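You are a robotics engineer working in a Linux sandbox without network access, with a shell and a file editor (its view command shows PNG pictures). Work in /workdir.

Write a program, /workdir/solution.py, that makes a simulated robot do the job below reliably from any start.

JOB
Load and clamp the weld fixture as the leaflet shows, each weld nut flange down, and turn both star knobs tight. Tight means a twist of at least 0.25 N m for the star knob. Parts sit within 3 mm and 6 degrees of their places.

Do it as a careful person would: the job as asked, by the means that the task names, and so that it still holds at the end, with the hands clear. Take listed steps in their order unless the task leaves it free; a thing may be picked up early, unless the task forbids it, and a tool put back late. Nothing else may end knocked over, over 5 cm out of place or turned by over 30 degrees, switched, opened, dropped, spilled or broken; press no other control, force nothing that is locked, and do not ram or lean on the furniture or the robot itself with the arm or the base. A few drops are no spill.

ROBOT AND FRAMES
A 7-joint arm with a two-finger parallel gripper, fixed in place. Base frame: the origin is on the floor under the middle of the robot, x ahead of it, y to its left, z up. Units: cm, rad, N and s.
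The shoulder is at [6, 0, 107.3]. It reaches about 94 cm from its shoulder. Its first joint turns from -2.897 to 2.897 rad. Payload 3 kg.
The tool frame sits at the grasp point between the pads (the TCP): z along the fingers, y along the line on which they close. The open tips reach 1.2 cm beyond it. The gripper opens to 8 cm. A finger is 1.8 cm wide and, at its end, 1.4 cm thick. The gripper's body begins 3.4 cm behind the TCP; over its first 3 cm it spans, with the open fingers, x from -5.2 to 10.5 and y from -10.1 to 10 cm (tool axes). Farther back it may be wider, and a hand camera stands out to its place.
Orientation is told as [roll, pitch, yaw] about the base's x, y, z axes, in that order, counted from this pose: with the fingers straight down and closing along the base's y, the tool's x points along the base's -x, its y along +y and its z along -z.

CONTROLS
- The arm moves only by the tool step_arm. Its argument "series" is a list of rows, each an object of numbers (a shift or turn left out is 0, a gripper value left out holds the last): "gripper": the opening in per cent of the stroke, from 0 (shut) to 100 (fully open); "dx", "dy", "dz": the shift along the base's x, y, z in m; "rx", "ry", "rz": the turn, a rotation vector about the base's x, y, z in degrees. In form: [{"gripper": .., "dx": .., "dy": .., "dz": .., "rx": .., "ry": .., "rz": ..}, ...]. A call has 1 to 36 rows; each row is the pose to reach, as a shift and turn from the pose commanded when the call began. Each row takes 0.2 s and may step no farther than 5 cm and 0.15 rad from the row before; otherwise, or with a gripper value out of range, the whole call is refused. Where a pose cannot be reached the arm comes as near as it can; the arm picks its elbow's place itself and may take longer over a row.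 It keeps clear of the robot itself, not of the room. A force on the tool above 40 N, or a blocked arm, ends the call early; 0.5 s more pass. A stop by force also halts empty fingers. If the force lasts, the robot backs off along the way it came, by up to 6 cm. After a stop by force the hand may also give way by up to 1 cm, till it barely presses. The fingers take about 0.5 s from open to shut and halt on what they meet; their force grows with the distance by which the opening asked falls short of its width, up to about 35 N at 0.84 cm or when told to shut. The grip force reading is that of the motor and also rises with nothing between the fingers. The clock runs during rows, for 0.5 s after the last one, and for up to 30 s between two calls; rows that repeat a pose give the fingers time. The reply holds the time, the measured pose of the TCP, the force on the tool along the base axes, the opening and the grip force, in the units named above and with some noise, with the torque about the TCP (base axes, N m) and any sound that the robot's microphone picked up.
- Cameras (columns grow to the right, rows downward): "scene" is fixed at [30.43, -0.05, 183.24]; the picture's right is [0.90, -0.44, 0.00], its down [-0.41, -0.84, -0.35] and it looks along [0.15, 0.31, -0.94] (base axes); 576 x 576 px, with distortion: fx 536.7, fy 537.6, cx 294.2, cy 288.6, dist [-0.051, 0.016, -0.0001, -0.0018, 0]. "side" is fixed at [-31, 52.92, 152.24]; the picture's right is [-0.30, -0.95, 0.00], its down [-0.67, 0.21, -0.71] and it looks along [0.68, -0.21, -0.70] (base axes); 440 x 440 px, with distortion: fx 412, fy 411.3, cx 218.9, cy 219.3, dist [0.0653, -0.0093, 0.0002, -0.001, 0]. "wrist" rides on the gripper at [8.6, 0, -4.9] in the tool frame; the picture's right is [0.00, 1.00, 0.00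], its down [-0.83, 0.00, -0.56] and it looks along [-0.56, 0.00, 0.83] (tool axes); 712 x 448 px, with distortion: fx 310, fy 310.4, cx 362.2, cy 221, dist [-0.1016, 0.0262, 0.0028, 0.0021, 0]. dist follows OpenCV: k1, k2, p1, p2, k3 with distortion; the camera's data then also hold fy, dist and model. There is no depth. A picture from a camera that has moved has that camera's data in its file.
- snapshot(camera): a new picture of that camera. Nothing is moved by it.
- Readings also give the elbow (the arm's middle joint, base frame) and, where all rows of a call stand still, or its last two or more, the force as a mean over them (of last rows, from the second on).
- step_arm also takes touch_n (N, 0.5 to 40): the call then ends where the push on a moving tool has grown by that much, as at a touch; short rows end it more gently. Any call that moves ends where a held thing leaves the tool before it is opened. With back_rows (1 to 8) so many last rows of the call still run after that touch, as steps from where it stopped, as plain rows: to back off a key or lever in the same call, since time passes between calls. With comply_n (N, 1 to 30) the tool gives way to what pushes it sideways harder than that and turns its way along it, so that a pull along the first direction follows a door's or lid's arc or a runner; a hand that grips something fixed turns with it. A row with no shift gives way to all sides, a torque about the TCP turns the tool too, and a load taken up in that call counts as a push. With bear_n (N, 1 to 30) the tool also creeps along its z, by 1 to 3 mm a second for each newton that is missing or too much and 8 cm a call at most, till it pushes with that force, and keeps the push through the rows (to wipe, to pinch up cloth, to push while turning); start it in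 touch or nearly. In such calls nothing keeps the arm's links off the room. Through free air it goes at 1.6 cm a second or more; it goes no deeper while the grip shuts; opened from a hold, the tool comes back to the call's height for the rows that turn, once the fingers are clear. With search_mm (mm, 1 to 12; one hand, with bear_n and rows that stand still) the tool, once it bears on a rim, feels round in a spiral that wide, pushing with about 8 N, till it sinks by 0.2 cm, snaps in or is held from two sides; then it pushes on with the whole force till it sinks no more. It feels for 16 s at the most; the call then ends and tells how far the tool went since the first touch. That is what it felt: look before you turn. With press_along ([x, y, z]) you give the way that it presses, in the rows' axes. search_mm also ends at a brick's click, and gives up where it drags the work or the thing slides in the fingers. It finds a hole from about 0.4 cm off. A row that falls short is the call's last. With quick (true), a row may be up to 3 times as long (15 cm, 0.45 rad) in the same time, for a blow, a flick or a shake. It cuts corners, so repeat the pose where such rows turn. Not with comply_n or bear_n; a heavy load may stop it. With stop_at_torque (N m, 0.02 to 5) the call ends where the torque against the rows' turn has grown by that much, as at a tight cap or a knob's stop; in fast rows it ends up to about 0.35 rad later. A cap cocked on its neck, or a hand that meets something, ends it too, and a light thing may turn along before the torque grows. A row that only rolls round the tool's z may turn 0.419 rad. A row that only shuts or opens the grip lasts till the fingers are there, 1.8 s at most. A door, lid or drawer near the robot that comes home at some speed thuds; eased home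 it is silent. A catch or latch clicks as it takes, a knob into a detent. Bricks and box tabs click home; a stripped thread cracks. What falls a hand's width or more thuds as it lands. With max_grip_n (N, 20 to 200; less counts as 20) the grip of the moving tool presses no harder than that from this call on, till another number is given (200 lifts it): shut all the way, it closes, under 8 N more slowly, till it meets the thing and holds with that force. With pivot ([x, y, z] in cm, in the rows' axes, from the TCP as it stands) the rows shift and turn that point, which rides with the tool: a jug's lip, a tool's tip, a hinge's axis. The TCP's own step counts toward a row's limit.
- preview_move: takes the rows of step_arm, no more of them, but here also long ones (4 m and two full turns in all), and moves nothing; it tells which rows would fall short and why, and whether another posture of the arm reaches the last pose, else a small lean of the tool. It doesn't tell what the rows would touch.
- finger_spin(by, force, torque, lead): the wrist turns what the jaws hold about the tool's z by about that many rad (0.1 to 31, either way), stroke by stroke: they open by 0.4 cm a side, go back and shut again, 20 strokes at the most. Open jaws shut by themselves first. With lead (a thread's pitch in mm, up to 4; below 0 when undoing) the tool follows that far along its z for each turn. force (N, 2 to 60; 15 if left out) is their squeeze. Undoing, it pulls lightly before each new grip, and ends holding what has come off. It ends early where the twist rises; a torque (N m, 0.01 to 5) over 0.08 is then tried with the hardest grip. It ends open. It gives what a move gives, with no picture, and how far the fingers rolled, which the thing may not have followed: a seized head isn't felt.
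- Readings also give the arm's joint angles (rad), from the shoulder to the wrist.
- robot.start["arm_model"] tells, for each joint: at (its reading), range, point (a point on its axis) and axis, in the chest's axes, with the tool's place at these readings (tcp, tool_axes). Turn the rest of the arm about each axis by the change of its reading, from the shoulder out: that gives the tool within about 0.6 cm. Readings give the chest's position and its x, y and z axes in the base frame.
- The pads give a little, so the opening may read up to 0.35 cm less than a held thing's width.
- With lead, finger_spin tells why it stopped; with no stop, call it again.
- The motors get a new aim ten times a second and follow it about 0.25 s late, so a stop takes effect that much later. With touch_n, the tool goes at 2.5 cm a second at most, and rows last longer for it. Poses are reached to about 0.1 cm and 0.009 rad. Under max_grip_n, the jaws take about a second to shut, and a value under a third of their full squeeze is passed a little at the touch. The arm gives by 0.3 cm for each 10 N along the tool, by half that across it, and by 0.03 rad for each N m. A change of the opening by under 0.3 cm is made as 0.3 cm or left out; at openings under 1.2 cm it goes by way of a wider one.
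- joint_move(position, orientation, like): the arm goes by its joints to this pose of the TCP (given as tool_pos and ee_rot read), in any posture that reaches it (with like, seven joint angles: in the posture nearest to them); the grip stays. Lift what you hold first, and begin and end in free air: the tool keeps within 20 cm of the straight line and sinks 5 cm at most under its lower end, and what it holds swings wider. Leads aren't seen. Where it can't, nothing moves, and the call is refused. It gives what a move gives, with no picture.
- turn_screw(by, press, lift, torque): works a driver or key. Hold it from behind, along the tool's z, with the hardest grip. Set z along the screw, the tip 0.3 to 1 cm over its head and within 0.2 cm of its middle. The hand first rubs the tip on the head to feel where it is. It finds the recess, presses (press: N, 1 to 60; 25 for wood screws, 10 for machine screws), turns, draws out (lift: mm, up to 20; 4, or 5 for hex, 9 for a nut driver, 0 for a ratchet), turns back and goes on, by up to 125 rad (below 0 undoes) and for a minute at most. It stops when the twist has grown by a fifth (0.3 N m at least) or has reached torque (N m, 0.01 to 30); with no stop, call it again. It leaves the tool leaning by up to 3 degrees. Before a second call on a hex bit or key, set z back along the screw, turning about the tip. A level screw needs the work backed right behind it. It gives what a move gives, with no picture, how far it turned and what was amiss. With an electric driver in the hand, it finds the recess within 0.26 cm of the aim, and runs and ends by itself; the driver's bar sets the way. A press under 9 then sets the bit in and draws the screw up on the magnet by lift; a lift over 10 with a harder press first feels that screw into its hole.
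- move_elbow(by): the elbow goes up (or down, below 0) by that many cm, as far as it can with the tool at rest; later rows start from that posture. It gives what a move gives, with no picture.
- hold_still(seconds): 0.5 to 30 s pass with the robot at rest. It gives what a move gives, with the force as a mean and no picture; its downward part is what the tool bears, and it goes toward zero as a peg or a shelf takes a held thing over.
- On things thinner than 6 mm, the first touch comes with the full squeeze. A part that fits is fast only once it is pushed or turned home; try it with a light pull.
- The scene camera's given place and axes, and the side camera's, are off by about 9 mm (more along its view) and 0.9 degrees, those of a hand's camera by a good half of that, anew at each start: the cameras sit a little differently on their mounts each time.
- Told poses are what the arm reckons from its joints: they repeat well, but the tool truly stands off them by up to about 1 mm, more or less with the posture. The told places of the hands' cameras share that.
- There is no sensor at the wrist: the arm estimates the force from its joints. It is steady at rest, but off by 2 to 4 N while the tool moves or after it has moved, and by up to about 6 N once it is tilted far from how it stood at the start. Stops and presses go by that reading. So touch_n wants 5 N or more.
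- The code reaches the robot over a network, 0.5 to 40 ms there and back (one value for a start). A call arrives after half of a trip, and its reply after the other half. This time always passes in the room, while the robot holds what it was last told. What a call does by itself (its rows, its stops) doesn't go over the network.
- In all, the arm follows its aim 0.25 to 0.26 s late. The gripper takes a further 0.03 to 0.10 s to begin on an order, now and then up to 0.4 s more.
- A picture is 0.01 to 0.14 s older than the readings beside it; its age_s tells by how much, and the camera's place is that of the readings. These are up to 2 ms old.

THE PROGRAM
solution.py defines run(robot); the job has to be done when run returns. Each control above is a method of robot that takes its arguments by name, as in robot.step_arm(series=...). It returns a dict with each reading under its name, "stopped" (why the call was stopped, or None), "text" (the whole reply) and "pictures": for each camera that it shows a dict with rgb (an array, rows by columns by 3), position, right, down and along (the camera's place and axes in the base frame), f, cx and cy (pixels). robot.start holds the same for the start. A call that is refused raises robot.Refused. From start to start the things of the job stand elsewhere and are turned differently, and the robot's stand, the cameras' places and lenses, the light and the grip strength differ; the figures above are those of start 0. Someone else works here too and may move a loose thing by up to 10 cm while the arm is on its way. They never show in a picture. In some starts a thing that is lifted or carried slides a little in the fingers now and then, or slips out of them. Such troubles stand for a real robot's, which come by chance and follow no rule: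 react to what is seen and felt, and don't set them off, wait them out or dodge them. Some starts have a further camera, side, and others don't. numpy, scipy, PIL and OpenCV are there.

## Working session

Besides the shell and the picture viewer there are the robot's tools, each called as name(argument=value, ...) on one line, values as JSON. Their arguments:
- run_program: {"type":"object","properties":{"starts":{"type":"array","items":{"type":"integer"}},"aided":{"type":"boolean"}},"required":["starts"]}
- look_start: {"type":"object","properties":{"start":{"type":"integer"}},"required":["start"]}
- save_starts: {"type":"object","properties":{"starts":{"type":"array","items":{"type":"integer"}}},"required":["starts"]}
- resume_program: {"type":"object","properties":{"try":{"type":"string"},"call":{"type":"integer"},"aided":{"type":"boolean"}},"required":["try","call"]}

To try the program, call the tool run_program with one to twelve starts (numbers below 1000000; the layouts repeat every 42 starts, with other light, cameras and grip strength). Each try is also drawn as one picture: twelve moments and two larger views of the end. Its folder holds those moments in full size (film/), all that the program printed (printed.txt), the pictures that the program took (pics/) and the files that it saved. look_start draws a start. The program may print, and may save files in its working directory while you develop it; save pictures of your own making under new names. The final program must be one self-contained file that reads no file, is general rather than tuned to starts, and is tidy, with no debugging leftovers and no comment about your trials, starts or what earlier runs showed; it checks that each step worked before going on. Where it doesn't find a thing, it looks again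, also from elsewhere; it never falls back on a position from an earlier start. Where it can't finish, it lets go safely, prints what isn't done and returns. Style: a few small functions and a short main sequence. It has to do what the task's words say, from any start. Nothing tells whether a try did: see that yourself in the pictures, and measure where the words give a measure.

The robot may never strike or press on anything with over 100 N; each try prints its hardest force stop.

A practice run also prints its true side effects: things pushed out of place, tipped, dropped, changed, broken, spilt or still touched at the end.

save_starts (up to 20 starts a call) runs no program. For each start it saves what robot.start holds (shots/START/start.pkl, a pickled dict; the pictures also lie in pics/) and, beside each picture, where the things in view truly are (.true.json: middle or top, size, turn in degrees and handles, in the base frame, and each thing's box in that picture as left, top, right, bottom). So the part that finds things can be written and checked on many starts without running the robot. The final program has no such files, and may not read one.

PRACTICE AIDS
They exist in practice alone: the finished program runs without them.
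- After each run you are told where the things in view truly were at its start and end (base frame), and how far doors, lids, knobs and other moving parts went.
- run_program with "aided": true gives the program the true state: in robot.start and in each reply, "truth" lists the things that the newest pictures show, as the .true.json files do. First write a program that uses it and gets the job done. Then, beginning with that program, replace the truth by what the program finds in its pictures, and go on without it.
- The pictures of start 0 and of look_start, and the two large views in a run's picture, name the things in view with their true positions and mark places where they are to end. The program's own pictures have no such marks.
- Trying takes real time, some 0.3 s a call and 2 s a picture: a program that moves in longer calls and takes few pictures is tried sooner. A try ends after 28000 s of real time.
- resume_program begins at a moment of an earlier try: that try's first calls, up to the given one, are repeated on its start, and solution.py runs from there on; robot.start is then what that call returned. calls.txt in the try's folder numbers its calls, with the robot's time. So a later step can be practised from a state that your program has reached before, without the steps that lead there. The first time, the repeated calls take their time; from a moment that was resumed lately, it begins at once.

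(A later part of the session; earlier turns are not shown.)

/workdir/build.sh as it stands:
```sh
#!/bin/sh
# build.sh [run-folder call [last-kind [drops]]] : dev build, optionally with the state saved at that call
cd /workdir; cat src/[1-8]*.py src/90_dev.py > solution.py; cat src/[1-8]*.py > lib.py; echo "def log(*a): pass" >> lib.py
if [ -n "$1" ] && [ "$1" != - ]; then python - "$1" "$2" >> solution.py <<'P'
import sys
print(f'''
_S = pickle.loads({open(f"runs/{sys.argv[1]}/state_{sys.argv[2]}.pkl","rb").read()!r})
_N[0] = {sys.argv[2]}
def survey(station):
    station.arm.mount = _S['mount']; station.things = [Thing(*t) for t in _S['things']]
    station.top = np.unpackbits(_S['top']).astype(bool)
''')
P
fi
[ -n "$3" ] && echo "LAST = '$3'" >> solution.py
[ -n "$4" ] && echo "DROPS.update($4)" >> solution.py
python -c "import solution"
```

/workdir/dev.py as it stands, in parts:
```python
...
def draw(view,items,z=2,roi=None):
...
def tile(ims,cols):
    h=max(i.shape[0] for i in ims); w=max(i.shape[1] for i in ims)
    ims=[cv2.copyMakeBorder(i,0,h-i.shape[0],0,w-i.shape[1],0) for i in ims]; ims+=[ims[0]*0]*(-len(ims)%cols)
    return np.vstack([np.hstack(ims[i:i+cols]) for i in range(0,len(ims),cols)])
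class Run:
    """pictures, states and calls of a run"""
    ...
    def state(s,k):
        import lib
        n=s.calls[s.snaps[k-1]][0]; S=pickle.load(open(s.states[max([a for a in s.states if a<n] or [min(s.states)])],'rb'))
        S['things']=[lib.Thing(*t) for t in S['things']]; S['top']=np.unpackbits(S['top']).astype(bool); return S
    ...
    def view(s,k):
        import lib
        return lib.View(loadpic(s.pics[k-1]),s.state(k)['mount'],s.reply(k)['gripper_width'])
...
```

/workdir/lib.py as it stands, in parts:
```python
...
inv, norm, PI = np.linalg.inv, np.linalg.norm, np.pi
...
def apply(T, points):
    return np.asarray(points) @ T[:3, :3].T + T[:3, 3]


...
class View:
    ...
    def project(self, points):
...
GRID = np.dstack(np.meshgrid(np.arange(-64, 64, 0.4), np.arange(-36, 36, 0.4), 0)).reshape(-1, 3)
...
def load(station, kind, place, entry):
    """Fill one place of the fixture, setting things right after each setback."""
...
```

```bash
cd /workdir && cat src/40_job.py src/90_dev.py
```

```text
# ---------------------------------------------------------------- the job

# The leaflet's steps: the part, its places in the fixture's frame, and how far over them it meets its guide.
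STEPS = [("pin", [(-10.3, 0, 1.78), (10.3, 0, 1.78)], 1.7),
         ("block", [(0, 0, 1.33)], 2.6),
         ("pillar", [(0, 0, 2.25)], 2.9),
         ("doubler", [(-5.8, 0, 3.03), (5.8, 0, 3.03)], 1.55),
         ("nut", [(x, 0, 4.38) for x in (-7.3, -4.3, 4.3, 7.3)], 1.4),
         ("bracket", [(0, 0, 3.03)], 1.15),
         ("cleat", [(-5.8, -4, 2.43), (5.8, -4, 2.43)], 1.25),
         ("strap", [(-12.8, 4.2, 4.13), (12.8, 4.2, 4.13)], 2.35),
         ("knob", [(-12.8, 4.2, 5.33), (12.8, 4.2, 5.33)], 1.15)]
PITCH, TWIST = 0.125, 0.6           # of the studs' thread (cm); to which the knobs are turned (N m)
EMPTY = 0.1                         # shut jaws that read less than this hold nothing


class Station:
    """The arm and what is known of the bench."""

    def __init__(self, robot):
        self.arm = Arm(robot)
        self.things = []            # the fixture, the pins' holder, the leaflet, then the parts
        self.held = None            # the part in the hand, with its pose in the tool's frame
        self.top = None             # which cells of the grid lie on the bench
        self.scene = SHOULDER       # where a part was last handled

    @property
    def fixture(self):
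        return self.things[0]

    def others(self, thing):
        return [other for other in self.things if other is not thing]

    def on_plate(self, point):
        return np.all(abs(apply(inv(self.fixture.pose), point)[:2]) < (16, 8))

    def filled(self, kind, place):
        return any(thing.kind == kind and not thing.loose and norm(thing.pose[:3, 3] - apply(self.fixture.pose, place)) < 1
                   for thing in self.things)

    def missing(self):
        kinds = [kind for kind, places, _ in STEPS for _ in places]
        for thing in self.things[3:] + [self.held] * bool(self.held):
            kinds.remove(thing.kind)
        return kinds

    def travel(self, goal, opening=None):
        route = plan_route(self.arm.pose, goal, Space(self.things), max(opening or 0, self.arm.opening), self.held)
        need(route, "there is no free way")
        need(self.arm.move(*route, opening=opening), "the arm was stopped on its way")

    def look_at(self, point, distance, yaw, lean):
        """A picture of a point, from as near to the asked viewpoint as reach and room allow."""
        T, space = facing(point, distance, yaw, lean), Space(self.things)
        for _ in range(40):
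            if stretch(T) < REACH - 1.5 and space.room([T], 8) > 1.5:
                break
            T = pose((*(SHOULDER - T[:3, 3])[:2] / 70, 0)) @ T
        self.travel(T, 8)
        return self.arm.look()


def sight_fixture(view, starts):
    shape = SHAPES["fixture"]
    return max((fit([view], shape, slide(view, shape, T, 2.5)[1], (1, 1, 1, 0.04, 0.04, 0.04)) for T in starts),
               key=lambda f: f[1], default=(None, 0))


def first_sight(arm):
    """A picture from high over the fixture, and the fixture's pose in it."""
    spots = [T[:3, 3] for picture in arm.robot.start["pictures"].values() for T in plate_poses(View(picture))[:1]]
    spots += [(SHOULDER[0] + 58 * np.cos(a), 58 * np.sin(a), BENCH) for a in (0, 0.7, -0.7)]
    arm.move(rise(max(0, 108 - arm.pose[2, 3])) @ arm.pose, opening=8)
    for spot in spots:
        arm.move(facing(spot, 46, bearing(spot), -0.15))
        view = arm.look()
        T, score = sight_fixture(view, plate_poses(view))
        if score > 0.5:
            return view, inv(view.camera) @ T
    raise Setback("the fixture is not to be seen")


def survey(station):
    """Look over the bench, work out how the camera sits, and find the fixture, the leaflet and the parts."""
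    arm, sightings = station.arm, [first_sight(station.arm)]
    views = [sightings[0][0]]

    def update(leaflet_views):
        arm.mount, F = calibrate(sightings)
        for view in views:
            view.camera = view.told @ arm.mount
        station.things[:2] = Thing("fixture", F, False), Thing("holder", F, False)
        if leaflet_views:
            station.things[2:] = [find_leaflet(leaflet_views, station.fixture)]

    update(views)
    for x, y, distance, turn, lean in ((0, 0, 27, -PI / 2, -0.1), (0, 0, 27, PI / 2, -0.1), (0, -2, 27, PI, -0.35),
                                       (0, -10, 32, 0, -0.25), (-36, -8, 32, 0, -0.25), (-33, 14, 32, 0, -0.25),
                                       (0, 12, 32, 0, -0.25), (31, 14, 32, 0, -0.25), (35, -8, 32, 0, -0.25)):
        F = station.fixture.pose
        views.append(station.look_at(apply(F, (x, y, 0)), distance, turn_of(F)[2] + PI / 2 + turn, lean))
        T, score = sight_fixture(views[-1], [F])
        if score > 0.5:
            sightings.append((views[-1], inv(views[-1].camera) @ T))
            update(None)
    update(views)
    station.top = bench_top(views, station.things)
    station.things += find_parts(views, station.things, station.missing(), station.top)
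    log('mount', arm.mount[:3, 3], np.degrees(turn_of(arm.mount)), 'F', station.fixture.pose[:3, 3], len(sightings), 'missing', station.missing())


def review(station, point):
    """Look at the bench round a point anew: forget the parts that are gone, and find the missing ones."""
    views = [station.look_at(point, 25, bearing(point) + a, -0.05) for a in (-0.9, 0.3, 1.5)]
    for thing in [thing for thing in station.things if thing.loose and norm((thing.middle - point)[:2]) < 16]:
        showing = [view for view in views if view.shows([thing.middle])[0]]
        if showing and likeness(showing, thing, station.others(thing)) < 0.4:
            log('gone', thing.kind)
            station.things.remove(thing)
    area = station.top & (norm((apply(station.fixture.pose, GRID) - point)[:, :2], axis=1) < 22)
    station.things += find_parts(views, station.things, station.missing(), area, tumbled=True)
    log('review', point, 'missing', station.missing())


def find(station, kind):
    """The loose parts of a kind. While one is missing, the bench is searched again, nearest spots first."""
    spots = apply(station.fixture.pose, box((0, -20, 20, -40, 40), (-6, 12), [0]))
    for spot in sorted(spots, key=lambda spot: norm(spot - station.scene)):
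        if kind in station.missing():
            review(station, spot)
    parts = [thing for thing in station.things if thing.kind == kind and thing.loose]
    if not parts:
        raise Stuck(f"a {kind} is not to be found")
    return [thing for thing in parts if station.on_plate(thing.middle)] or parts


def pick(station, thing, grasp):
    """Take a part, after a last look at it from close by."""
    arm, station.scene = station.arm, thing.middle
    station.travel(rise(5) @ thing.pose @ grasp.tool, grasp.opening)
    station.things.remove(thing)
    view = arm.look()
    slack = (1, 1, 0.05, 0.005, 0.005, 0.002 if thing.kind == "pin" and thing.pose[2, 2] > 0.8 else 0.2)
    start = slide(view, thing.shape, thing.pose, 0.6, station.things)[1]
    seen, score = fit([view], thing.shape, start, slack, station.things)
    log('refit', (seen - thing.pose)[:3, 3], np.degrees(turn_of(inv(thing.pose) @ seen)), score, 'lean', lean_of(thing.pose @ grasp.tool))
    need(score > 0.42, f"the {thing.kind} is not where it was")
    T = seen @ grasp.tool
    need(arm.move(rise(4) @ T, T, step=0.5, touch_n=10), f"the way down to the {thing.kind} is blocked")
    x, _, z = (inv(arm.pose) @ T)[:3, 3]
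    arm.grip(0)
    log('grip', arm.opening, grasp.width, arm.reply['gripper_force'])
    need(arm.opening > EMPTY, f"the grip missed the {thing.kind}")
    station.held = Thing(thing.kind, pose((x, 0, z)) @ grasp.held)
    need(arm.move(rise(5) @ arm.pose), f"the {thing.kind} didn't come up")


def let_go(station):
    """Open the jaws round the part and draw the hand back."""
    arm = station.arm
    station.scene = apply(arm.pose, station.held.middle)
    arm.grip(arm.opening + 0.7)
    station.held = None
    arm.move(*way_out(arm.pose))


def set_down(station, goal):
    """Put the held part on a free spot of the bench, as upright as may be, and see how it came to lie."""
    arm, cells = station.arm, apply(station.fixture.pose, GRID)
    taken = np.vstack([cells[~station.top]] + [apply(thing.pose, thing.shape.skin) for thing in station.things])
    spots = cells.reshape(*GRID_SIZE, 3)[::4, ::4].reshape(-1, 3)
    clearances = KDTree(taken[:, :2]).query(spots[:, :2])[0]
    good = (clearances > 3) & (abs(norm((spots - SHOULDER)[:, :2], axis=1) - 54) < 14)
    T = plan_rest(station.held, arm.opening, arm.pose, spots[good], clearances[good], Space(station.things), goal)
    need(T is not None, "there is no free spot on the bench")
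    station.travel(rise(3) @ T)
    arm.move(T, step=0.3, touch_n=6)
    log('set down', (inv(station.fixture.pose) @ T)[:3, 3], T[2, :3], wrist_turn(T), (arm.pose - T)[:3, 3], (arm.reply['stopped'] or '')[:50])
    let_go(station)
    review(station, station.scene)


def in_hand(view, held):
    """The pose of the held part in the tool's frame: as it was gripped, unless it has clearly slid."""
    def fitted(H, slack):
        T, score = fit([view], held.shape, view.tool @ H, slack, axes=view.tool, blurs=(5, 3, 2, 1.5, 1.5))
        return inv(view.tool) @ T, score

    H, score = fitted(held.pose, (0.035, 0.1, 0.035, 0.002, 0.002, 0.002))
    slid = max((fitted(pose((x, 0, z), (0, tip, 0)) @ held.pose, (0.1, 0.05, 0.1, 0.003, 0.05, 0.003))
                for x in (0, -0.4, 0.4) for z in (0, 0.4, 0.8) for tip in (0, -0.2, 0.2)), key=lambda f: f[1])
    log('inhand', (H - held.pose)[:3, 3], score, (slid[0] - held.pose)[:3, 3], np.degrees(turn_of(slid[0] @ inv(held.pose)))[1], slid[1], apply(held.pose, held.shape.middle))
    if slid[1] > score + 0.17 or score < 0.4:
        H, score = slid
    need(score > 0.4, f"the {held.kind} sits oddly in the hand")
    return H


def insert(station, target, entry):
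    """Lower the held part over its guides, feeling for them where it lands on one."""
    arm, held, F = station.arm, station.held, station.fixture.pose
    high = 0.92 if held.kind == "knob" else 0.27
    hover = rise(max(BENCH + 8.2 - target[2, 3], entry + 1.3))
    station.travel(hover @ target @ inv(held.pose))
    for _ in range(3):
        view = arm.look()
        held.pose = in_hand(view, held)
        others = station.things[1:] + [Thing(held.kind, view.tool @ held.pose)]
        seen = fit([view], station.fixture.shape, F, (0.3, 0.3, 0.02, 0.002, 0.002, 0.005), others, blurs=(4, 3, 2, 1.5, 1.5))[0]
        T = seen @ inv(F) @ target @ inv(held.pose)
        log('fixture', arm.pose[:3, :3].T @ (seen @ inv(F) @ target - target)[:3, 3], 'room', Space(station.things).room(above(T, 3), arm.opening))
        need(Space(station.things).room(above(T, 3), arm.opening) > 0, f"the {held.kind} has slid too far")
        arm.move(hover @ T, rise(-0.6) @ T, step=0.25, touch_n=7)
        log('insert', (inv(F) @ arm.pose - inv(F) @ T)[:3, 3], arm.opening, (arm.reply['stopped'] or '')[:70])
        for _ in range(3):
            level = arm.pose[2, 3]
            if level > T[2, 3] + high and arm.opening > EMPTY:
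                arm.send([arm.aim] * 3, bear_n=10, search_mm=4)
                log('search', (inv(F) @ arm.pose - inv(F) @ T)[:3, 3], arm.opening, arm.reply['t'], (arm.reply['stopped'] or '')[:60])
            if arm.pose[2, 3] > level - 0.2:
                break
        need(arm.opening > EMPTY, f"the {held.kind} slipped out")
        if (arm.pose - T)[2, 3] < high:
            return
        arm.move(hover @ T)
    raise Setback(f"the {held.kind} won't go down")


def tighten(station, target, stroke):
    """Screw the held knob down, stroke by stroke, till it has twice stood the twist; gives its pose."""
    arm, grip, stops = station.arm, inv(station.held.pose), 0
    T = pose((arm.pose @ station.held.pose)[:3, 3], turn_of(target))
    lead = PITCH * stroke / (2 * PI)
    for k in range(int(12 * 2 * PI / stroke)):
        free = arm.send([rise(-lead * s) @ T @ spin(-stroke * s) @ grip for s in np.linspace(0, 1, 18)[1:]], stop_at_torque=TWIST)
        turned = -turn_of(inv(T) @ arm.pose @ inv(grip))[2]
        if k == 0 or not free: log('stroke', k, turned, (arm.pose @ inv(grip) - target)[:3, 3], arm.reply['wrist_force'], arm.reply['ft_torque'], arm.opening, (arm.reply['stopped'] or '')[:60])
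        stops = 0 if free else stops + 1
        if stops == 2:
            return pose(target[:3, 3], turn_of(T @ spin(-turned)))
        T = rise(-min(lead, (T - target)[2, 3])) @ T @ spin((PI / 6 - turned) % (PI / 3) - PI / 6)
        arm.grip(KNOB_CLEAR)
        arm.move(T @ grip)
        arm.grip(0, 30)
        need(abs(arm.opening - 3.4) < 0.4, "the knob came off its stud")
    raise Setback("the knob doesn't get tight")


def sits(kind, T, goal):
    """Whether a part at T is in its place."""
    off, period = inv(goal) @ T, PERIOD[kind]
    yaw = (np.arctan2(off[1, 0], off[0, 0]) + period / 2) % period - period / 2
    return norm(off[:3, 3]) < 0.27 and off[2, 2] > np.cos(0.09) and (abs(yaw) < 0.09 or kind in ("pin", "knob"))


def check_seat(station, thing):
    """Make sure that a part that has been let go sits as it should, if need be with a second look."""
    views, slack = [station.arm.look()], (0.2, 0.2, 0.05, 0.03, 0.03, 0.1)
    starts = [thing.pose @ spin(a) for a in ((0, -0.35, 0.35) if PERIOD[thing.kind] < 2 else (0,))]
    for turn in (0.8, -0.8, None):
        T, score = max((fit(views, thing.shape, T, slack, station.things) for T in starts), key=lambda f: f[1])
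        log('check', (inv(thing.pose) @ T)[:3, 3], np.degrees(turn_of(inv(thing.pose) @ T)), score)
        if score > 0.5 and sits(thing.kind, T, thing.pose):
            return station.things.append(thing)
        if turn:
            views.append(station.look_at(thing.middle, 20, bearing(thing.middle) + turn, -0.2))
    raise Setback(f"the {thing.kind} doesn't sit in its place")


def seat(station, thing, grasp, target, entry):
    """Take a part, put it in its place and make sure that it sits there."""
    pick(station, thing, grasp)
    need(abs(station.arm.opening - grasp.width) < 0.25, f"the {thing.kind} is not held square")
    if thing.kind == "knob":
        target, stroke = plan_strokes(station.held, target, Space(station.things))
    insert(station, target, entry)
    if thing.kind == "knob":
        target = tighten(station, target, stroke)
    let_go(station)
    check_seat(station, Thing(thing.kind, target, loose=False))


def advance(station, kind, goal, entry):
    """Bring a part to its place, or else to where it can be taken for that."""
    parts = sorted(find(station, kind), key=lambda thing: norm(thing.middle - goal[:3, 3]))
    if sits(kind, parts[0].pose, goal):
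        parts[0].loose = False
        return
    for thing in parts:
        grasp, target = plan_load(thing, goal, Space(station.others(thing)), station.arm.pose)
        if grasp:
            return seat(station, thing, grasp, target, entry)
    for thing in parts:
        grasp = plan_fetch(thing, Space(station.others(thing)))
        if grasp:
            log('fetch', thing.kind, (inv(station.fixture.pose) @ thing.pose)[:3, 3], thing.pose[2, 2], grasp.cost, (thing.pose @ grasp.tool)[2, :3])
            pick(station, thing, grasp)
            return set_down(station, goal)
    station.things.remove(parts[0])
    station.scene = parts[0].middle
    raise Setback(f"the {kind} is out of the hand's reach")


def recover(station, goal):
    """After a setback: put down what is still held, and see how things lie."""
    arm = station.arm
    if station.held:
        arm.grip(0)
        station.scene = np.r_[arm.pose[:2, 3], BENCH]
        if arm.opening < EMPTY:
            station.held = None
    arm.move(rise(max(0, BENCH + 11 - arm.pose[2, 3])) @ arm.pose)
    if station.held:
        set_down(station, goal)
    else:
        review(station, station.scene)


def load(station, kind, place, entry):
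    """Fill one place of the fixture, setting things right after each setback."""
    goal, upset = station.fixture.pose @ pose(place), False
    for _ in range(16):
        try:
            if upset:
                recover(station, goal)
            upset = False
            advance(station, kind, goal, entry)
        except Setback as setback:
            print(f"{kind}: {setback}")
            log('SETBACK', setback, station.arm.reply['t'], (inv(station.fixture.pose) @ station.arm.pose)[:3, 3], station.arm.opening, station.arm.reply['stopped'])
            upset = True
        if station.filled(kind, place):
            return
    raise Stuck(f"a {kind} could not be loaded")


def withdraw(station):
    """Lower what is still held till it touches, let it go, and lift the hand clear."""
    arm = station.arm
    if station.held:
        arm.move(standing(arm.pose, hand_corners(arm.opening), 0.2), step=0.3, touch_n=6)
        let_go(station)
    arm.move(rise(max(0, BENCH + 24 - arm.pose[2, 3])) @ arm.pose)


def run(robot):
    station = Station(robot)
    try:
        survey(station)
        for kind, places, entry in STEPS:
            for place in places:
                if station.filled(kind, place): continue
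                mark(station, kind, place)
                load(station, kind, place, entry)
        print("The fixture is loaded and both knobs are tight.")
    except (Setback, Stuck) as trouble:
        left = [kind for kind, places, _ in STEPS for place in places if not station.filled(kind, place)]
        print(f"Stopped, because {trouble}. Not done: {', '.join(left)}.")
    withdraw(station)


import pickle
def _f(x):
    if isinstance(x, (float, np.floating)): return f'{x:.2f}'
    if isinstance(x, np.ndarray) or (isinstance(x, (list, tuple)) and x and isinstance(x[0], (int, float, np.floating))): return '[' + ' '.join(f'{v:.2f}' for v in np.ravel(x)) + ']'
    return str(x)
_N = [0, 0]
def log(*a):
    open('log.txt', 'a').write(f'{_N[0]}/{_N[1]} ' + ' '.join(map(_f, a)) + '\n')
def mark(station, *a):
    log('=====', *a, 't', station.arm.reply['t'], 'q', station.arm.reply.get('joint angles'))
    pickle.dump(dict(mount=station.arm.mount, top=np.packbits(station.top), things=[(t.kind, t.pose, t.loose) for t in station.things]), open(f'state_{_N[0]}.pkl', 'wb'))
class Spy:
    def __init__(s, r): s.r, s.start, s.calls, s.Refused = r, r.start, [], r.Refused
    def __getattr__(s, name):
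        def f(**k):
            o = getattr(s.r, name)(**k); _N[0] += 1; _N[1] += name == 'snapshot'
            s.calls.append((_N[0], name, k, {a: b for a, b in o.items() if a != 'pictures'}))
            return o
        return f
_run = run
def run(robot):
    spy = Spy(robot)
    try: _run(spy)
    finally: pickle.dump(spy.calls, open('calls.pkl', 'wb'))

DROPS = {}      # kind -> list of (fraction of the way to the seat, lean, roll, height), or 'random'
_insert = insert
def insert(station, target, entry):
    todo = DROPS.get(station.held.kind)
    if todo:
        arm = station.arm
        spec = todo.pop(0)
        if spec is not None:
            rng = np.random.default_rng(int(arm.reply['t'] * 10) + DROPS.get('seed', 0))
            f, tilt = spec
            for _ in range(50):
                hover = rise(BENCH + 8.2 - target[2, 3]) @ target @ inv(station.held.pose)
                way = between(arm.pose, hover, 0.3)
                T = way[int(rng.uniform(*f) * (len(way) - 1))]
                T = pose((*rng.normal(0, 0.4, 2), 0)) @ rise(hover[2, 3] - T[2, 3]) @ T @ pose(turn=(rng.normal(0, tilt / 3), rng.uniform(-0.5, 1) * tilt, 0))
                if usable(T) and Space(station.things).room([T], 8, station.held) > 0.8: break
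            station.travel(T)
            arm.send([T, T], 8)
            log('note dropped on purpose', station.held.kind, (inv(station.fixture.pose) @ T)[:3, 3])
            raise Setback('dropped on purpose')
    return _insert(station, target, entry)
LAST = 'knob'
_load = load
def load(station, kind, *a):
    order = [s[0] for s in STEPS]
    if order.index(kind) > order.index(LAST): raise Stuck('end of test')
    return _load(station, kind, *a)
```

```bash
cd /workdir && cat dev.py && cat rep.py && ls runs | tail -20 && python - <<'E'
import pickle
for r in ('023_start18','023_start19'):
    c=pickle.load(open(f'runs/{r}/calls.pkl','rb'))
    n=0
    for i,name,k,o in c:
        if name=='step_arm' and (o.get('stopped') or 'short' in o['text']):
            if 'touch_n' in k or 'bear_n' in k: continue
            print(r,i,len(k['series']),o['stopped'],[round(x,2) for x in o['joint angles']],o['tool_pos'],o['ee_rot'])
            n+=1
            if n==1: print(o['text'][:700])
            if n>3: break
E
```

```text
import json,cv2,numpy as np,pickle,glob,os
def loadpic(path):
    p=json.load(open(path[:-4]+'.json')); p['rgb']=cv2.imread(path)[...,::-1]; return p
def draw(view,items,z=2,roi=None):
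    x0,y0,x1,y1=roi or (0,0,view.rgb.shape[1],view.rgb.shape[0])
    im=cv2.resize(view.rgb[y0:y1,x0:x1].astype(np.uint8),None,fx=z,fy=z,interpolation=cv2.INTER_CUBIC)[...,::-1].copy()
    for shape,T,*txt in items:
        P=view.edges(shape,T)[0]
        if not len(P): continue
        uv=(view.project(P)-[x0,y0]+.5)*z-.5
        for q in uv: cv2.circle(im,(int(round(q[0])),int(round(q[1]))),int(z>2),(255,0,255),-1)
        if txt: cv2.putText(im,txt[0],(int(uv[:,0].min()),int(uv[:,1].min())-3),0,.5,(0,255,255))
    return im
def tile(ims,cols):
    h=max(i.shape[0] for i in ims); w=max(i.shape[1] for i in ims)
    ims=[cv2.copyMakeBorder(i,0,h-i.shape[0],0,w-i.shape[1],0) for i in ims]; ims+=[ims[0]*0]*(-len(ims)%cols)
    return np.vstack([np.hstack(ims[i:i+cols]) for i in range(0,len(ims),cols)])
class Run:
    """pictures, states and calls of a run"""
    def __init__(s,name):
        s.d=glob.glob(f'runs/{name}')[0]; s.calls=pickle.load(open(s.d+'/calls.pkl','rb'))
        s.pics=[f for f in sorted(glob.glob(s.d+'/pics/*_wrist.png'),key=lambda f:int(os.path.basename(f).split('_')[0])) if '/000_' not in f]
        s.snaps=[i for i,c in enumerate(s.calls) if c[1]=='snapshot']; s.pics=s.pics[-len(s.snaps):]
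        s.states={int(f.split('_')[-1][:-4]):f for f in glob.glob(s.d+'/state_*.pkl')}
        s.log=open(s.d+'/log.txt').read().splitlines()
    def state(s,k):
        import lib
        n=s.calls[s.snaps[k-1]][0]; S=pickle.load(open(s.states[max([a for a in s.states if a<n] or [min(s.states)])],'rb'))
        S['things']=[lib.Thing(*t) for t in S['things']]; S['top']=np.unpackbits(S['top']).astype(bool); return S
    def reply(s,k):
        return [c[3] for c in s.calls[:s.snaps[k-1]] if 'gripper_width' in c[3]][-1]
    def truth(s,k):
        return [c[3]['truth'] for c in s.calls[:s.snaps[k-1]+1] if 'truth' in c[3]][-1]
    def view(s,k):
        import lib
        return lib.View(loadpic(s.pics[k-1]),s.state(k)['mount'],s.reply(k)['gripper_width'])
def crop(v,items,point,z=4,w=70,h=60):
    u=v.project([point])[0].astype(int); u=np.clip(u,[w,h],[712-w,448-h]); return draw(v,items,z,(u[0]-w,u[1]-h,u[0]+w,u[1]+h))
"""rep.py RUN... : the unusual lines of the logs, with the truth at reviews"""
import sys,glob,re,pickle,numpy as np
NAME=dict(pin='pilot pin',block='backing block',pillar='hinge pillar',doubler='hinge doubler',nut='weld nut',bracket='door stay bracket',cleat='angle cleat',strap='clamp strap',knob='star knob')
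num=lambda s:[float(x) for x in re.findall(r'-?\d+\.\d+',s)]
for r in sys.argv[1:] if __name__=="__main__" else []:
  for d in sorted(glob.glob(f'runs/{r}_*' if '_' not in r else f'runs/{r}')):
    L=open(d+'/log.txt').read().splitlines(); print('##',d,L[-1].split()[0],open(d+'/printed.txt').read().strip().splitlines()[-1][:70]); head=None; began=False; last=''; margin=0
    try: calls={c[0]:c for c in pickle.load(open(d+'/calls.pkl','rb'))}
    except Exception: calls={}
    def truth(n,kind):
        c=[calls[i][3]['truth'] for i in range(n,0,-1) if i in calls and 'truth' in calls[i][3]][:1]
        return [t for t in (c[0] if c else []) if t['name']==NAME[kind]]
    for l in L:
        if not re.match(r'\d+/\d+ ',l): continue
        w=l.split(); k=w[1]; v=num(l); n=int(l.split('/')[0]); out=None
        if k=='=====': head=w[0]+' '+w[2]; kind=w[2]; began=True; continue
        if k=='SETBACK' and 'purpose' not in l: out='! '+re.split(r' \d',l.split('SETBACK ')[1])[0]+f' @{v[1]:.0f},{v[2]:.0f},{v[3]:.0f}'
        if k=='note': out=f'DROP @{v[0]:.0f},{v[1]:.0f}' if 'purpose' in l else ' '.join(w[2:])
        if k=='gone': out='gone '+w[2]
        if k=='fetch': out=f'fetch up{v[3]:.1f} c{v[4]:.1f}' if v[3]<.99 or v[4]>1.3 or v[2]>.3 else None
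        if k=='mount' and 'missing []' not in l: out=l.split('missing')[1]
        if k=='seed' and began:
            kk=l.split('] ')[1].split()[0]; ts=truth(n,kk); t=min(ts,key=lambda t:np.linalg.norm(np.array(t['centre'])-v[4:7])) if ts else None
            e=np.linalg.norm(np.array(t['centre'])-v[4:7]) if t else -1
            if v[3]<.45: out=f'(no {v[3]:.2f})'
            elif v[3]<.6 or v[7]>6 or v[2]>1 or e>.35 or (t and abs(t['tilt']-v[7])>6): out=f'saw {kk} {v[3]:.2f} @{v[0]:.0f},{v[1]:.0f},{v[6]-74:.1f} t{v[7]:.0f} m{margin}'+(f' WRONG e{e:.2f} t{t["tilt"]}' if t and (e>.35 or abs(t['tilt']-v[7])>7) else '')
        if k=='review' and 'missing []' not in l:
            out='MISSING'+l.split('missing')[1]
            if began: out+=' '.join(f" true{t['centre']} t{t['tilt']}" for t in truth(n,kind) if np.hypot(t['centre'][0]-v[0],t['centre'][1]-v[1])<8)
        if k=='refit' and (v[6]<0.5 or np.hypot(*v[:2])>0.35): out=f'refit {np.hypot(*v[:2]):.1f} s{v[6]}'
        if k=='inhand' and (v[8]>v[3]+0.17 or v[3]<0.5): out=f'inhand {v[3]} slid {v[4:9]}'
        if k=='check' and (v[6]<0.55 or np.linalg.norm(v[:3])>0.24): out='check '+' '.join(w[2:])
        if k=='grip' and len(v)>2 and abs(v[0]-v[1])>0.25: out=f'grip {v[0]}/{v[1]}'
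        if k=='margin' and began: margin=v[0]
        if k=='stroke' and w[2] not in('0','17','18','19','20'): out='stroke '+' '.join(w[2:4])
        if out and out!=last:
            if head: print('\n '+head+':',end=''); head=None
            print(' ['+w[0].split('/')[1]+']'+out,end=';'); last=out
    print()
015_start11
015_start12
015_start5
015_start6
015_start7
015_start8
015_start9
016_start1
017_start1
018_start7
019_start7
020_start15
020_start16
020_start17
021_start16
022_start16
023_start18
023_start19
023_start20
023_start21
023_start18 220 20 None [2.28, 0.5, -0.77, 2.3, 2.67, 0.08, -3.33] [17.29, 47.73, 83.54] [-0.574, -0.197, 2.398]
t: 570.5
tool_pos: [17.29, 47.73, 83.54]
ee_rot: [-0.574, -0.197, 2.398]
wrist_force: [-4.1, 2.9, 0.3]
ft_torque: [-0.38, -0.43, -0.34]
gripper_width: 4.18
gripper_force: 29.9
joint angles: [2.281, 0.503, -0.766, 2.304, 2.674, 0.084, -3.33]
elbow: [-3.01, 19.21, 132.11]
out of reach, approached as far as the arm can: row 7 (row 7: the arm would meet the robot's body; short by 1.4 cm and 0.122 rad)
joints allow a turn about the tool's z of: [5.585, 0.0]
chest position: [-0.01, 0.0, 107.3]
chest axes: [[1.0, 0.0001, 0.0], [-0.0001, 1.0, 0.0], [0.0, 0.0, 1.0]]
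023_start18 224 16 None [2.31, 0.48, -0.8, 2.28, 2.82, 0.04, -3.54] [16.93, 48.3, 85.04] [-0.615, -0.157, 2.435]
023_start18 228 16 None [2.3, 0.48, -0.8, 2.28, 2.81, 0.04, -3.54] [16.94, 48.3, 85.02] [-0.612, -0.155, 2.436]
023_start18 232 15 None [2.3, 0.48, -0.8, 2.28, 2.81, 0.04, -3.54] [16.94, 48.3, 85.02] [-0.612, -0.155, 2.436]
023_start19 134 10 None [1.68, 0.46, -0.11, 1.8, 2.85, -0.58, -2.18] [11.7, 54.96, 92.9] [0.071, -0.387, 0.831]
t: 414.5
tool_pos: [11.7, 54.96, 92.9]
ee_rot: [0.071, -0.387, 0.831]
wrist_force: [0.9, 0.3, -3.3]
ft_torque: [0.01, -0.09, 0.03]
gripper_width: 8.01
gripper_force: 0.1
joint angles: [1.681, 0.456, -0.112, 1.796, 2.847, -0.578, -2.176]
elbow: [4.61, 21.18, 132.08]
out of reach, approached as far as the arm can: row 6 (row 6: joint 5, 6 at its end (1 is at the shoulder); short by 0.3 cm and 0.087 rad)
joints allow a turn about the tool's z of: [4.189, -1.571]
chest position: [-0.02, -0.0, 107.29]
chest axes: [[1.0, 0.0, 0.0], [0.0, 1.0, 0.0], [0.0, 0.0, 1.0]]
023_start19 135 6 None [1.67, 0.45, -0.1, 1.81, 2.86, -0.56, -2.19] [11.74, 54.83, 92.81] [0.086, -0.384, 0.826]
023_start19 136 6 None [1.66, 0.45, -0.1, 1.81, 2.86, -0.57, -2.19] [11.69, 54.68, 92.82] [0.091, -0.377, 0.814]
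023_start19 137 6 None [1.65, 0.45, -0.09, 1.8, 2.87, -0.57, -2.19] [11.64, 54.69, 92.84] [0.094, -0.372, 0.806]
```

```bash
cd /workdir && python - <<'E'
import pickle
for r,a,b in (('023_start18',208,224),('023_start19',118,136)):
    c=pickle.load(open(f'runs/{r}/calls.pkl','rb'))
    for i,name,k,o in c:
        if a<=i<=b and 'joint angles' in o:
            print(i,name,len(k.get('series',[])),[round(x,2) for x in o['joint angles']],o['tool_pos'],o['ee_rot'], 'REACH' if 'out of reach' in o['text'] else '')
    print()
E
python - <<'E'
import pickle
s=pickle.load(open('/workdir/shots/0/start.pkl','rb')); print(s['arm_model'])
E
```

```text
208 step_arm 1 [1.41, 0.33, -0.23, 2.29, 0.22, 0.53, -1.46] [26.68, 48.87, 84.99] [0.004, -0.038, 2.456] 
209 step_arm 19 [1.68, 0.17, -0.45, 2.36, 0.18, 0.67, 0.83] [22.25, 47.62, 90.07] [-0.002, 0.051, 0.265] 
211 step_arm 12 [1.56, 0.13, -0.41, 2.41, 0.05, 0.66, -0.36] [26.19, 44.23, 90.06] [-0.003, 0.051, 1.473] 
213 step_arm 12 [1.42, 0.22, -0.33, 2.29, 0.04, 0.64, -1.6] [30.76, 46.81, 90.0] [0.0, 0.045, 2.672] 
215 step_arm 12 [1.51, 0.29, -0.19, 2.52, 1.81, 0.24, -2.25] [21.19, 41.17, 80.78] [-0.015, -0.426, 1.819] 
217 step_arm 11 [1.52, 0.45, -0.21, 2.44, 2.04, 0.29, -2.46] [21.18, 41.2, 75.76] [-0.016, -0.424, 1.817] 
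218 step_arm 1 [1.52, 0.45, -0.21, 2.44, 2.04, 0.29, -2.47] [21.2, 41.19, 75.77] [-0.023, -0.42, 1.818] 
219 step_arm 2 [1.5, 0.29, -0.17, 2.52, 1.81, 0.22, -2.25] [21.28, 41.19, 80.71] [-0.023, -0.419, 1.819] 
220 step_arm 20 [2.28, 0.5, -0.77, 2.3, 2.67, 0.08, -3.33] [17.29, 47.73, 83.54] [-0.574, -0.197, 2.398] REACH
221 step_arm 1 [2.28, 0.5, -0.77, 2.3, 2.67, 0.08, -3.33] [17.31, 47.72, 83.53] [-0.574, -0.199, 2.396] 
222 step_arm 1 [2.31, 0.47, -0.79, 2.32, 2.62, 0.06, -3.28] [17.34, 47.65, 84.96] [-0.573, -0.199, 2.396] 
223 move_elbow 0 [2.2, 0.43, -0.72, 2.29, 2.78, 0.03, -3.51] [17.31, 47.67, 84.98] [-0.574, -0.199, 2.396] REACH
224 step_arm 16 [2.31, 0.48, -0.8, 2.28, 2.82, 0.04, -3.54] [16.93, 48.3, 85.04] [-0.615, -0.157, 2.435] REACH

119 step_arm 12 [1.21, 0.08, -0.23, 2.46, -0.0, 0.65, -0.32] [32.37, 39.07, 90.15] [-0.004, 0.05, 1.307] 
121 step_arm 12 [1.13, 0.17, -0.2, 2.35, -0.02, 0.63, -1.56] [37.33, 40.72, 90.01] [0.003, 0.049, 2.508] 
123 step_arm 12 [1.31, 0.35, -0.24, 2.3, -0.15, 0.96, -0.4] [29.78, 35.87, 82.5] [0.035, 0.497, 1.579] 
125 step_arm 11 [1.28, 0.47, -0.22, 2.28, -0.14, 0.85, -0.39] [29.74, 35.81, 77.54] [0.037, 0.494, 1.581] 
126 step_arm 1 [1.28, 0.47, -0.22, 2.28, -0.14, 0.85, -0.39] [29.74, 35.82, 77.55] [0.038, 0.494, 1.581] 
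127 step_arm 2 [1.28, 0.35, -0.23, 2.3, -0.16, 0.96, -0.39] [29.76, 35.79, 82.5] [0.037, 0.496, 1.581] 
128 step_arm 12 [2.19, 0.69, -0.7, 2.4, -0.15, -0.31, 0.87] [13.29, 56.39, 80.62] [0.0, -0.6, 1.007] 
129 move_elbow 0 [2.07, 0.65, -0.48, 2.38, 0.36, -0.31, 0.37] [13.33, 56.44, 80.61] [-0.002, -0.599, 1.0] REACH
130 step_arm 10 [2.01, 0.72, -0.42, 2.35, 0.34, -0.36, 0.4] [13.4, 56.43, 77.8] [0.003, -0.602, 1.0] 
131 step_arm 1 [2.01, 0.72, -0.42, 2.35, 0.34, -0.36, 0.4] [13.43, 56.41, 77.81] [0.002, -0.6, 1.0] 
132 step_arm 2 [2.15, 0.57, -0.53, 2.45, 0.4, -0.3, 0.34] [12.53, 54.95, 82.77] [0.003, -0.599, 1.0] 
133 move_elbow 0 [2.15, 0.57, -0.54, 2.45, 0.41, -0.3, 0.34] [12.54, 54.96, 82.77] [0.002, -0.601, 1.0] REACH
134 step_arm 10 [1.68, 0.46, -0.11, 1.8, 2.85, -0.58, -2.18] [11.7, 54.96, 92.9] [0.071, -0.387, 0.831] REACH
135 step_arm 6 [1.67, 0.45, -0.1, 1.81, 2.86, -0.56, -2.19] [11.74, 54.83, 92.81] [0.086, -0.384, 0.826] REACH
136 step_arm 6 [1.66, 0.45, -0.1, 1.81, 2.86, -0.57, -2.19] [11.69, 54.68, 92.82] [0.091, -0.377, 0.814] REACH

{'at': [-0.13282, -0.30473, -0.13736, 2.35026, -0.04625, 1.09415, -0.24225], 'range': [[-2.86234, 2.86234], [-1.72788, 1.72788], [-2.86234, 2.86234], [0.10472, 3.03687], [-2.86234, 2.86234], [-0.57596, 3.12414], [-3.64774, 2.07694]], 'point': [[6.0, 0.0, 0.0], [6.0, 0.0, 0.0], [-3.4, 1.26, 30.14], [4.18, -0.9, 32.6], [40.87, -10.37, 22.29], [40.87, -10.37, 22.29], [49.42, -12.48, 11.59]], 'axis': [[0.0, 0.0, 1.0], [0.1324, 0.9912, 0.0], [-0.2975, 0.0397, 0.9539], [0.2606, 0.9646, 0.0411], [0.8624, -0.2134, -0.459], [0.2402, 0.9707, -0.0001], [-0.0002, 0.0, -1.0]], 'slides': [False, False, False, False, False, False, False], 'tcp': [49.41, -12.48, 1.59], 'tool_axes': [[-1.0, 0.0002, 0.0002], [0.0002, 1.0, 0.0], [-0.0002, 0.0,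 -1.0]]}
```

```bash
cd /workdir && ./build.sh && for s in 19 20; do grep -n -E "^[0-9]+/[0-9]+ (seed|mount|margin)" runs/023_start$s/log.txt | awk -F'[:/]' '$3<=10' | grep -v margin | cut -c1-150; echo; done; nproc
```

```text
2
```

```bash
cd /workdir && for s in 19 20; do sed -n '1,/=====/p' runs/023_start$s/log.txt | grep -v margin | cut -c1-150; echo; done
```

```text
24/10 seed steel [2.54 -15.05 0.60] pillar 0.80 [30.59 27.89 74.90] 0.81
24/10 seed steel [-21.87 -18.50 0.60] doubler 0.73 [11.49 42.63 74.61] 0.01
24/10 seed steel [40.64 7.13 0.60] cleat 0.70 [73.41 16.55 75.18] 0.02
24/10 seed steel [35.67 -5.56 0.60] cleat 0.53 [61.59 10.78 75.16] 0.12
24/10 seed steel [-28.00 -21.20 0.60] pin 0.70 [4.88 44.85 76.49] 0.03
24/10 seed steel [-17.60 -6.00 0.60] pin 0.62 [23.72 47.95 76.51] 0.03
24/10 seed brass [32.57 -19.34 0.60] strap 0.86 [49.25 3.15 74.55] 0.06
24/10 seed brass [43.57 -18.66 0.60] bracket 0.66 [57.17 -4.56 75.83] 0.05
24/10 seed brass [22.78 11.57 0.60] strap 0.83 [64.37 32.10 74.65] 0.09
24/10 seed brass [-9.93 11.53 0.60] nut 0.69 [41.05 55.35 74.50] 0.03
24/10 seed brass [-36.40 -17.53 0.60] nut 0.64 [1.66 53.42 74.51] 0.02
24/10 seed brass [-40.80 5.27 0.60] nut 0.63 [14.81 72.80 74.51] 0.02
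24/10 seed brass [-32.32 12.24 0.60] nut 0.67 [25.71 71.73 74.48] 0.01
24/10 seed copper [-29.81 -10.66 0.60] block 0.60 [11.31 53.53 75.99] 0.09
24/10 seed red [22.60 -1.52 0.60] knob 0.82 [54.42 23.21 75.01] 0.05
24/10 seed red [21.33 -12.84 0.60] knob 0.84 [45.85 16.18 75.00] 0.01
24/10 seed steel [-0.10 -6.19 1.80] doubler 0.23 [35.73 37.75 74.66] 0.05
24/10 seed steel [3.40 -24.80 1.80] doubler 0.05 [24.24 17.96 74.68] 0.02
24/10 seed steel [-0.60 -6.40 3.20] doubler 0.25 [35.75 37.73 74.66] 0.08
24/10 seed steel [5.40 -24.00 3.20] doubler 0.04 [24.27 19.52 74.67] 0.02
24/10 seed steel [-2.95 -6.55 3.20] doubler 0.25 [33.05 40.51 74.66] 0.04
24/10 seed steel [2.38 -6.59 3.20] doubler 0.13 [36.45 36.77 74.67] 0.01
24/10 seed steel [-6.20 -6.00 3.20] doubler 0.24 [32.57 40.89 74.68] 0.00
24/10 seed steel [-7.44 -2.64 3.20] doubler 0.24 [32.61 40.87 74.68] 0.02
24/10 seed steel [4.93 -2.29 3.20] doubler 0.21 [41.72 33.86 74.67] 0.01
24/10 seed steel [-14.00 8.00 3.20] doubler 0.34 [35.27 53.76 74.65] 0.04
24/10 seed steel [14.00 8.00 3.20] doubler 0.32 [53.65 35.40 74.67] 0.02
24/10 mount [-0.13 0.16 0.20] [-0.20 0.41 -0.40] F [39.94 40.03 74.00] 10 missing ['doubler']
24/10 ===== pin [-10.30 0.00 1.78] t 39.00 q [0.05 0.12 0.14 2.16 -0.18 1.08 -0.50]

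24/10 seed steel [-7.11 -11.57 0.60] pillar 0.79 [34.00 43.53 74.90] 0.12
24/10 seed steel [-43.00 -20.00 0.60] doubler 0.80 [2.60 63.16 74.63] 0.05
24/10 seed steel [-29.40 12.60 0.60] doubler 0.79 [34.74 76.70 74.73] 0.03
24/10 seed steel [18.44 -4.07 0.60] cleat 0.86 [57.20 31.30 75.17] 0.06
24/10 seed steel [-15.20 -21.60 0.60] pin 0.79 [21.10 42.51 76.46] 0.04
24/10 seed steel [-46.00 0.40 0.60] pin 0.69 [14.73 79.55 76.54] 0.03
24/10 seed brass [29.84 3.27 0.60] bracket 0.77 [70.01 28.31 75.83] 0.14
24/10 seed brass [5.97 13.75 0.60] strap 0.88 [60.99 52.49 74.57] 0.19
24/10 seed brass [25.55 -13.74 0.60] strap 0.89 [55.35 19.06 74.54] 0.07
24/10 seed brass [-9.40 -19.00 0.60] nut 0.72 [26.68 40.31 74.50] 0.02
24/10 seed brass [-24.08 -8.16 0.60] nut 0.69 [24.04 58.44 74.49] 0.04
24/10 seed brass [-36.64 -7.12 0.60] nut 0.79 [15.97 67.91 74.55] 0.01
24/10 seed brass [-36.72 2.08 0.60] nut 0.74 [22.40 74.61 74.54] 0.01
24/10 seed copper [-27.78 -1.90 0.60] block 0.76 [26.12 65.29 75.98] 0.12
24/10 seed red [42.47 -7.38 0.60] knob 0.90 [71.39 11.85 74.94] 0.03
24/10 seed red [9.07 -20.44 0.60] knob 0.92 [39.00 26.47 74.96] 0.06
24/10 seed steel [1.40 -7.00 1.80] cleat 0.28 [43.21 41.17 75.20] 0.03
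24/10 seed steel [-1.40 -6.20 1.80] cleat 0.36 [42.58 45.71 75.25] 0.05
24/10 seed steel [-0.80 -6.80 3.20] cleat 0.22 [41.01 43.20 75.18] 0.01
24/10 seed steel [1.20 -6.60 3.20] cleat 0.27 [43.19 41.20 75.19] 0.07
24/10 seed steel [-2.43 -6.80 3.20] cleat 0.23 [41.27 42.96 75.19] 0.08
24/10 seed steel [0.40 -7.60 3.20] cleat 0.28 [43.23 41.15 75.20] 0.02
24/10 seed steel [2.60 -7.20 3.20] cleat 0.27 [43.13 41.24 75.20] 0.03
24/10 seed steel [-5.80 -6.00 3.20] cleat 0.42 [39.73 48.36 75.20] 0.01
24/10 seed steel [-7.28 -2.21 3.20] cleat 0.42 [40.39 47.95 75.21] 0.01
24/10 seed steel [6.00 -2.40 3.20] cleat 0.42 [48.26 39.83 75.19] 0.02
24/10 mount [-0.05 -0.75 0.04] [-0.01 -0.14 -0.18] F [46.99 47.04 74.01] 10 missing ['cleat']
24/10 ===== pin [-10.30 0.00 1.78] t 38.90 q [0.34 0.35 -0.07 1.82 -0.11 1.19 -0.46]
```

```bash
cd /workdir && python - <<'E'
from dev import *
import lib, json
for s in (19,20):
    R=Run(f'023_start{s}'); S=R.state(1); F=S['things'][0].pose
    seen={}
    for c in R.calls[:30]:
        for t in c[3].get('truth',[]): seen[(t['name'],tuple(np.round(t['centre'])))]=t
    for k,t in seen.items():
        if k[0] in('hinge doubler','angle cleat'): print(s,k[0],t['centre'],lib.apply(lib.inv(F),t['centre']).round(1))
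    top=S['top'].reshape(lib.GRID_SIZE)
    ims=[]
    for k in (5,6,7,8,9,10):
        v=R.view(k); im=draw(v,[(t.shape,t.pose) for t in S['things'][3:]],1)
        edge=top&~cv2.erode(top.astype(np.uint8),np.ones((3,3))).astype(bool)
        for q in v.project(lib.apply(F,lib.GRID[edge.ravel()])).astype(int): cv2.circle(im,tuple(map(int,q)),1,(0,255,0),-1)
        ims.append(im)
    cv2.imwrite(f'v/s{s}.png',cv2.resize(tile(ims,2),None,fx=.9,fy=.9,interpolation=cv2.INTER_AREA))
E
```

```text
19 hinge doubler [11.5, 42.5, 74.7] [-21.9 -18.4   0.7]
19 angle cleat [61.6, 10.7, 75.2] [36.1 -5.4  1.2]
19 hinge doubler [-8.0, 65.0, 74.7] [-51.6 -16.2   0.7]
19 angle cleat [73.3, 16.4, 75.2] [40.3  6.9  1.2]
20 hinge doubler [34.8, 76.7, 74.7] [-29.6  12.3   0.7]
20 angle cleat [57.2, 31.3, 75.2] [18.4 -3.9  1.2]
20 hinge doubler [2.6, 63.1, 74.7] [-42.7 -20.1   0.7]
20 angle cleat [68.0, 1.9, 75.2] [ 46.8 -17.    1.2]
```

View /workdir/v/s20.png

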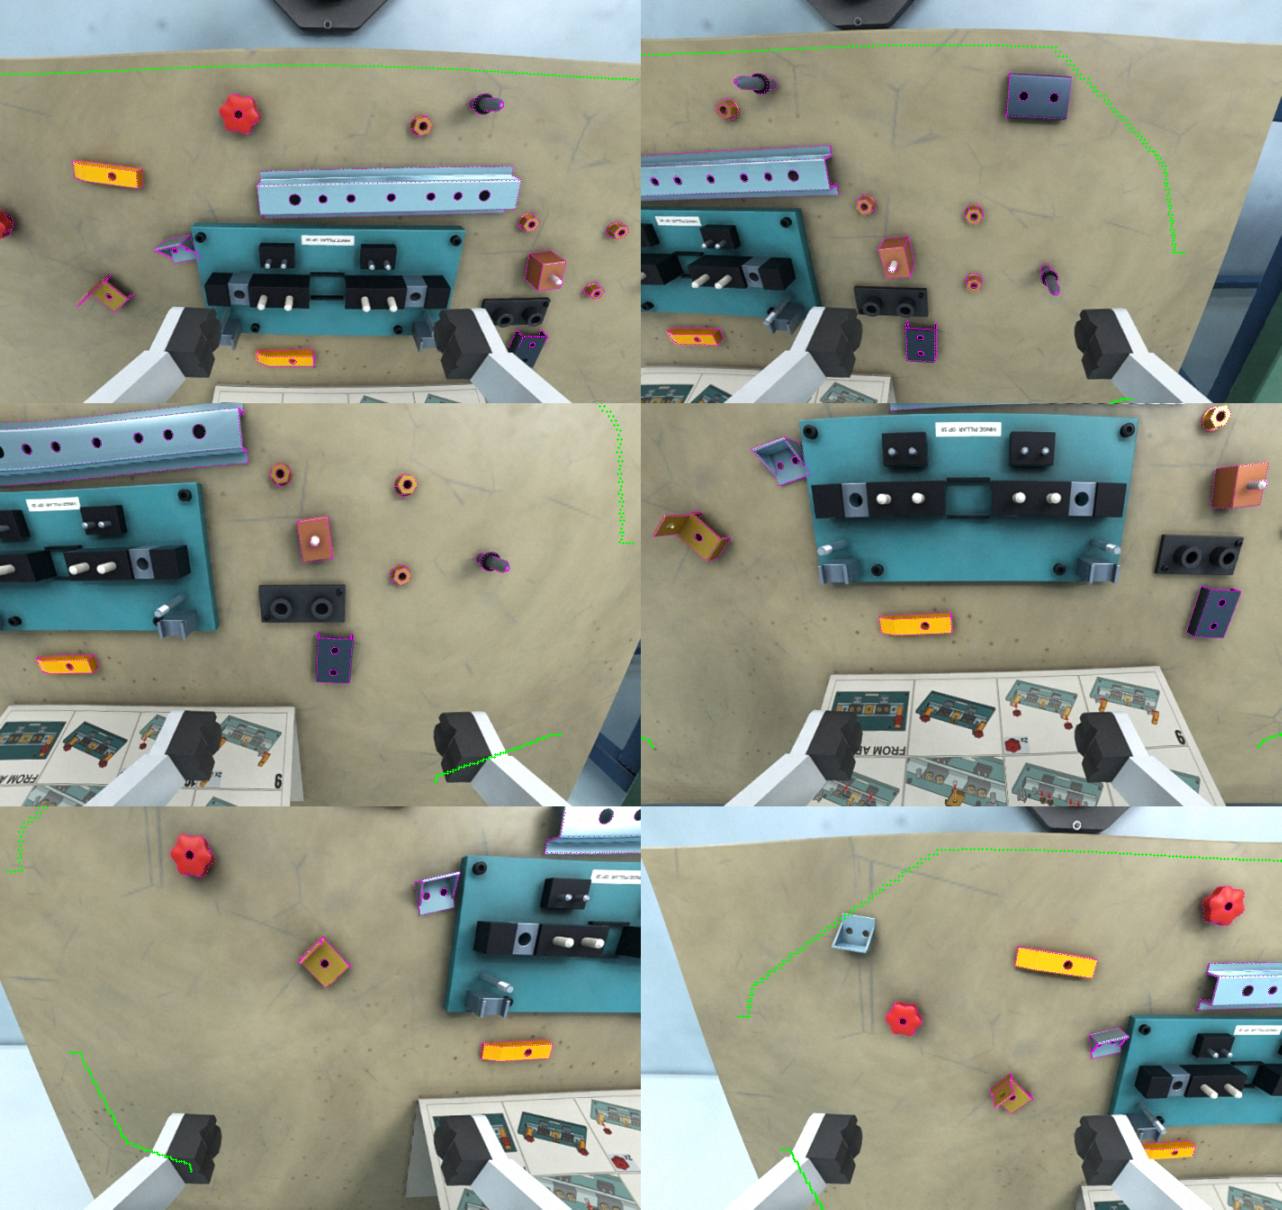

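```bash
cd /workdir && cat tplan.py | head -30; python - <<'E'
import pickle,numpy as np,lib
L=pickle.load(open('layouts.pkl','rb')); print(type(L), len(L))
k=list(L)[0] if isinstance(L,dict) else 0; print(str(L[k])[:600])
E
```

```text
import lib as S,numpy as np,pickle,time,sys
from lib import *
W=pickle.load(open('layouts.pkl','rb'))
PL=[('pin',-10.3,0,1.85),('pin',10.3,0,1.85),('block',0,0,1.25),('pillar',0,0,2.2),('doubler',-5.8,0,2.95),('doubler',5.8,0,2.95)]+[('nut',x,0,4.3) for x in (-7.3,-4.3,4.3,7.3)]+[('bracket',0,0,2.95),('cleat',-5.8,-4,2.4),('cleat',5.8,-4,2.4),('strap',-12.8,4.2,4.1),('strap',12.8,4.2,4.1),('knob',-12.8,4.2,5.3),('knob',12.8,4.2,5.3)]
for s in map(int,sys.argv[1:]):
    w=W[s]; F=w['F']; things=[Thing('fixture',F,False),Thing('holder',F,False),Thing('leaflet',w['leaflet'],False)]+[Thing(k,T) for k,T in w['parts']]
    out=[]; t0=time.time()
    for k,*xyz in PL:
        c=[t for t in things if t.kind==k and t.loose]
        if not c: continue
        t=c[0]; goal=F@pose(xyz); sp=Space([o for o in things if o is not t])
        g,T=plan_load(t,goal,sp,pose((50,0,90))@DOWN)
        if g is None:
            far=norm(t.middle[:2]-SHOULDER[:2]); g=plan_fetch(t,sp)
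            if g is None: out.append(f'{k[:3]}:{far:.0f} NONE{apply(inv(F),t.middle).round(1)}')
            else:
                r=sp.room(above(t.pose@g.tool,5),g.opening)
                out.append(f'{k[:3]}:{far:.0f}'+(f' c{g.cost:.1f} r{r:.2f}' if g.cost>1.2 or r<.25 else ''))
        t.pose=goal; t.loose=False
    print(s,f'{time.time()-t0:.0f}s',*out)
<class 'dict'> 42
{'F': array([[ 7.06870774e-01,  7.07342684e-01,  1.87617546e-04,
         5.06051591e+01],
       [-7.07342569e-01,  7.06870776e-01, -4.43368184e-04,
         3.63932189e+01],
       [-4.46234602e-04,  1.80694134e-04,  9.99999884e-01,
         7.40159226e+01],
       [ 0.00000000e+00,  0.00000000e+00,  0.00000000e+00,
         1.00000000e+00]]), 'leaflet': array([[ 7.11678487e-01,  7.02505304e-01, -1.67941329e-04,
         5.39783527e+01],
       [-7.02504760e-01,  7.11677592e-01, -1.43792803e-03,
         5.35668703e+01],
       [-8.90631988e-04,  1.14132203e-03,  9.99998952e-01,
         7.4
```

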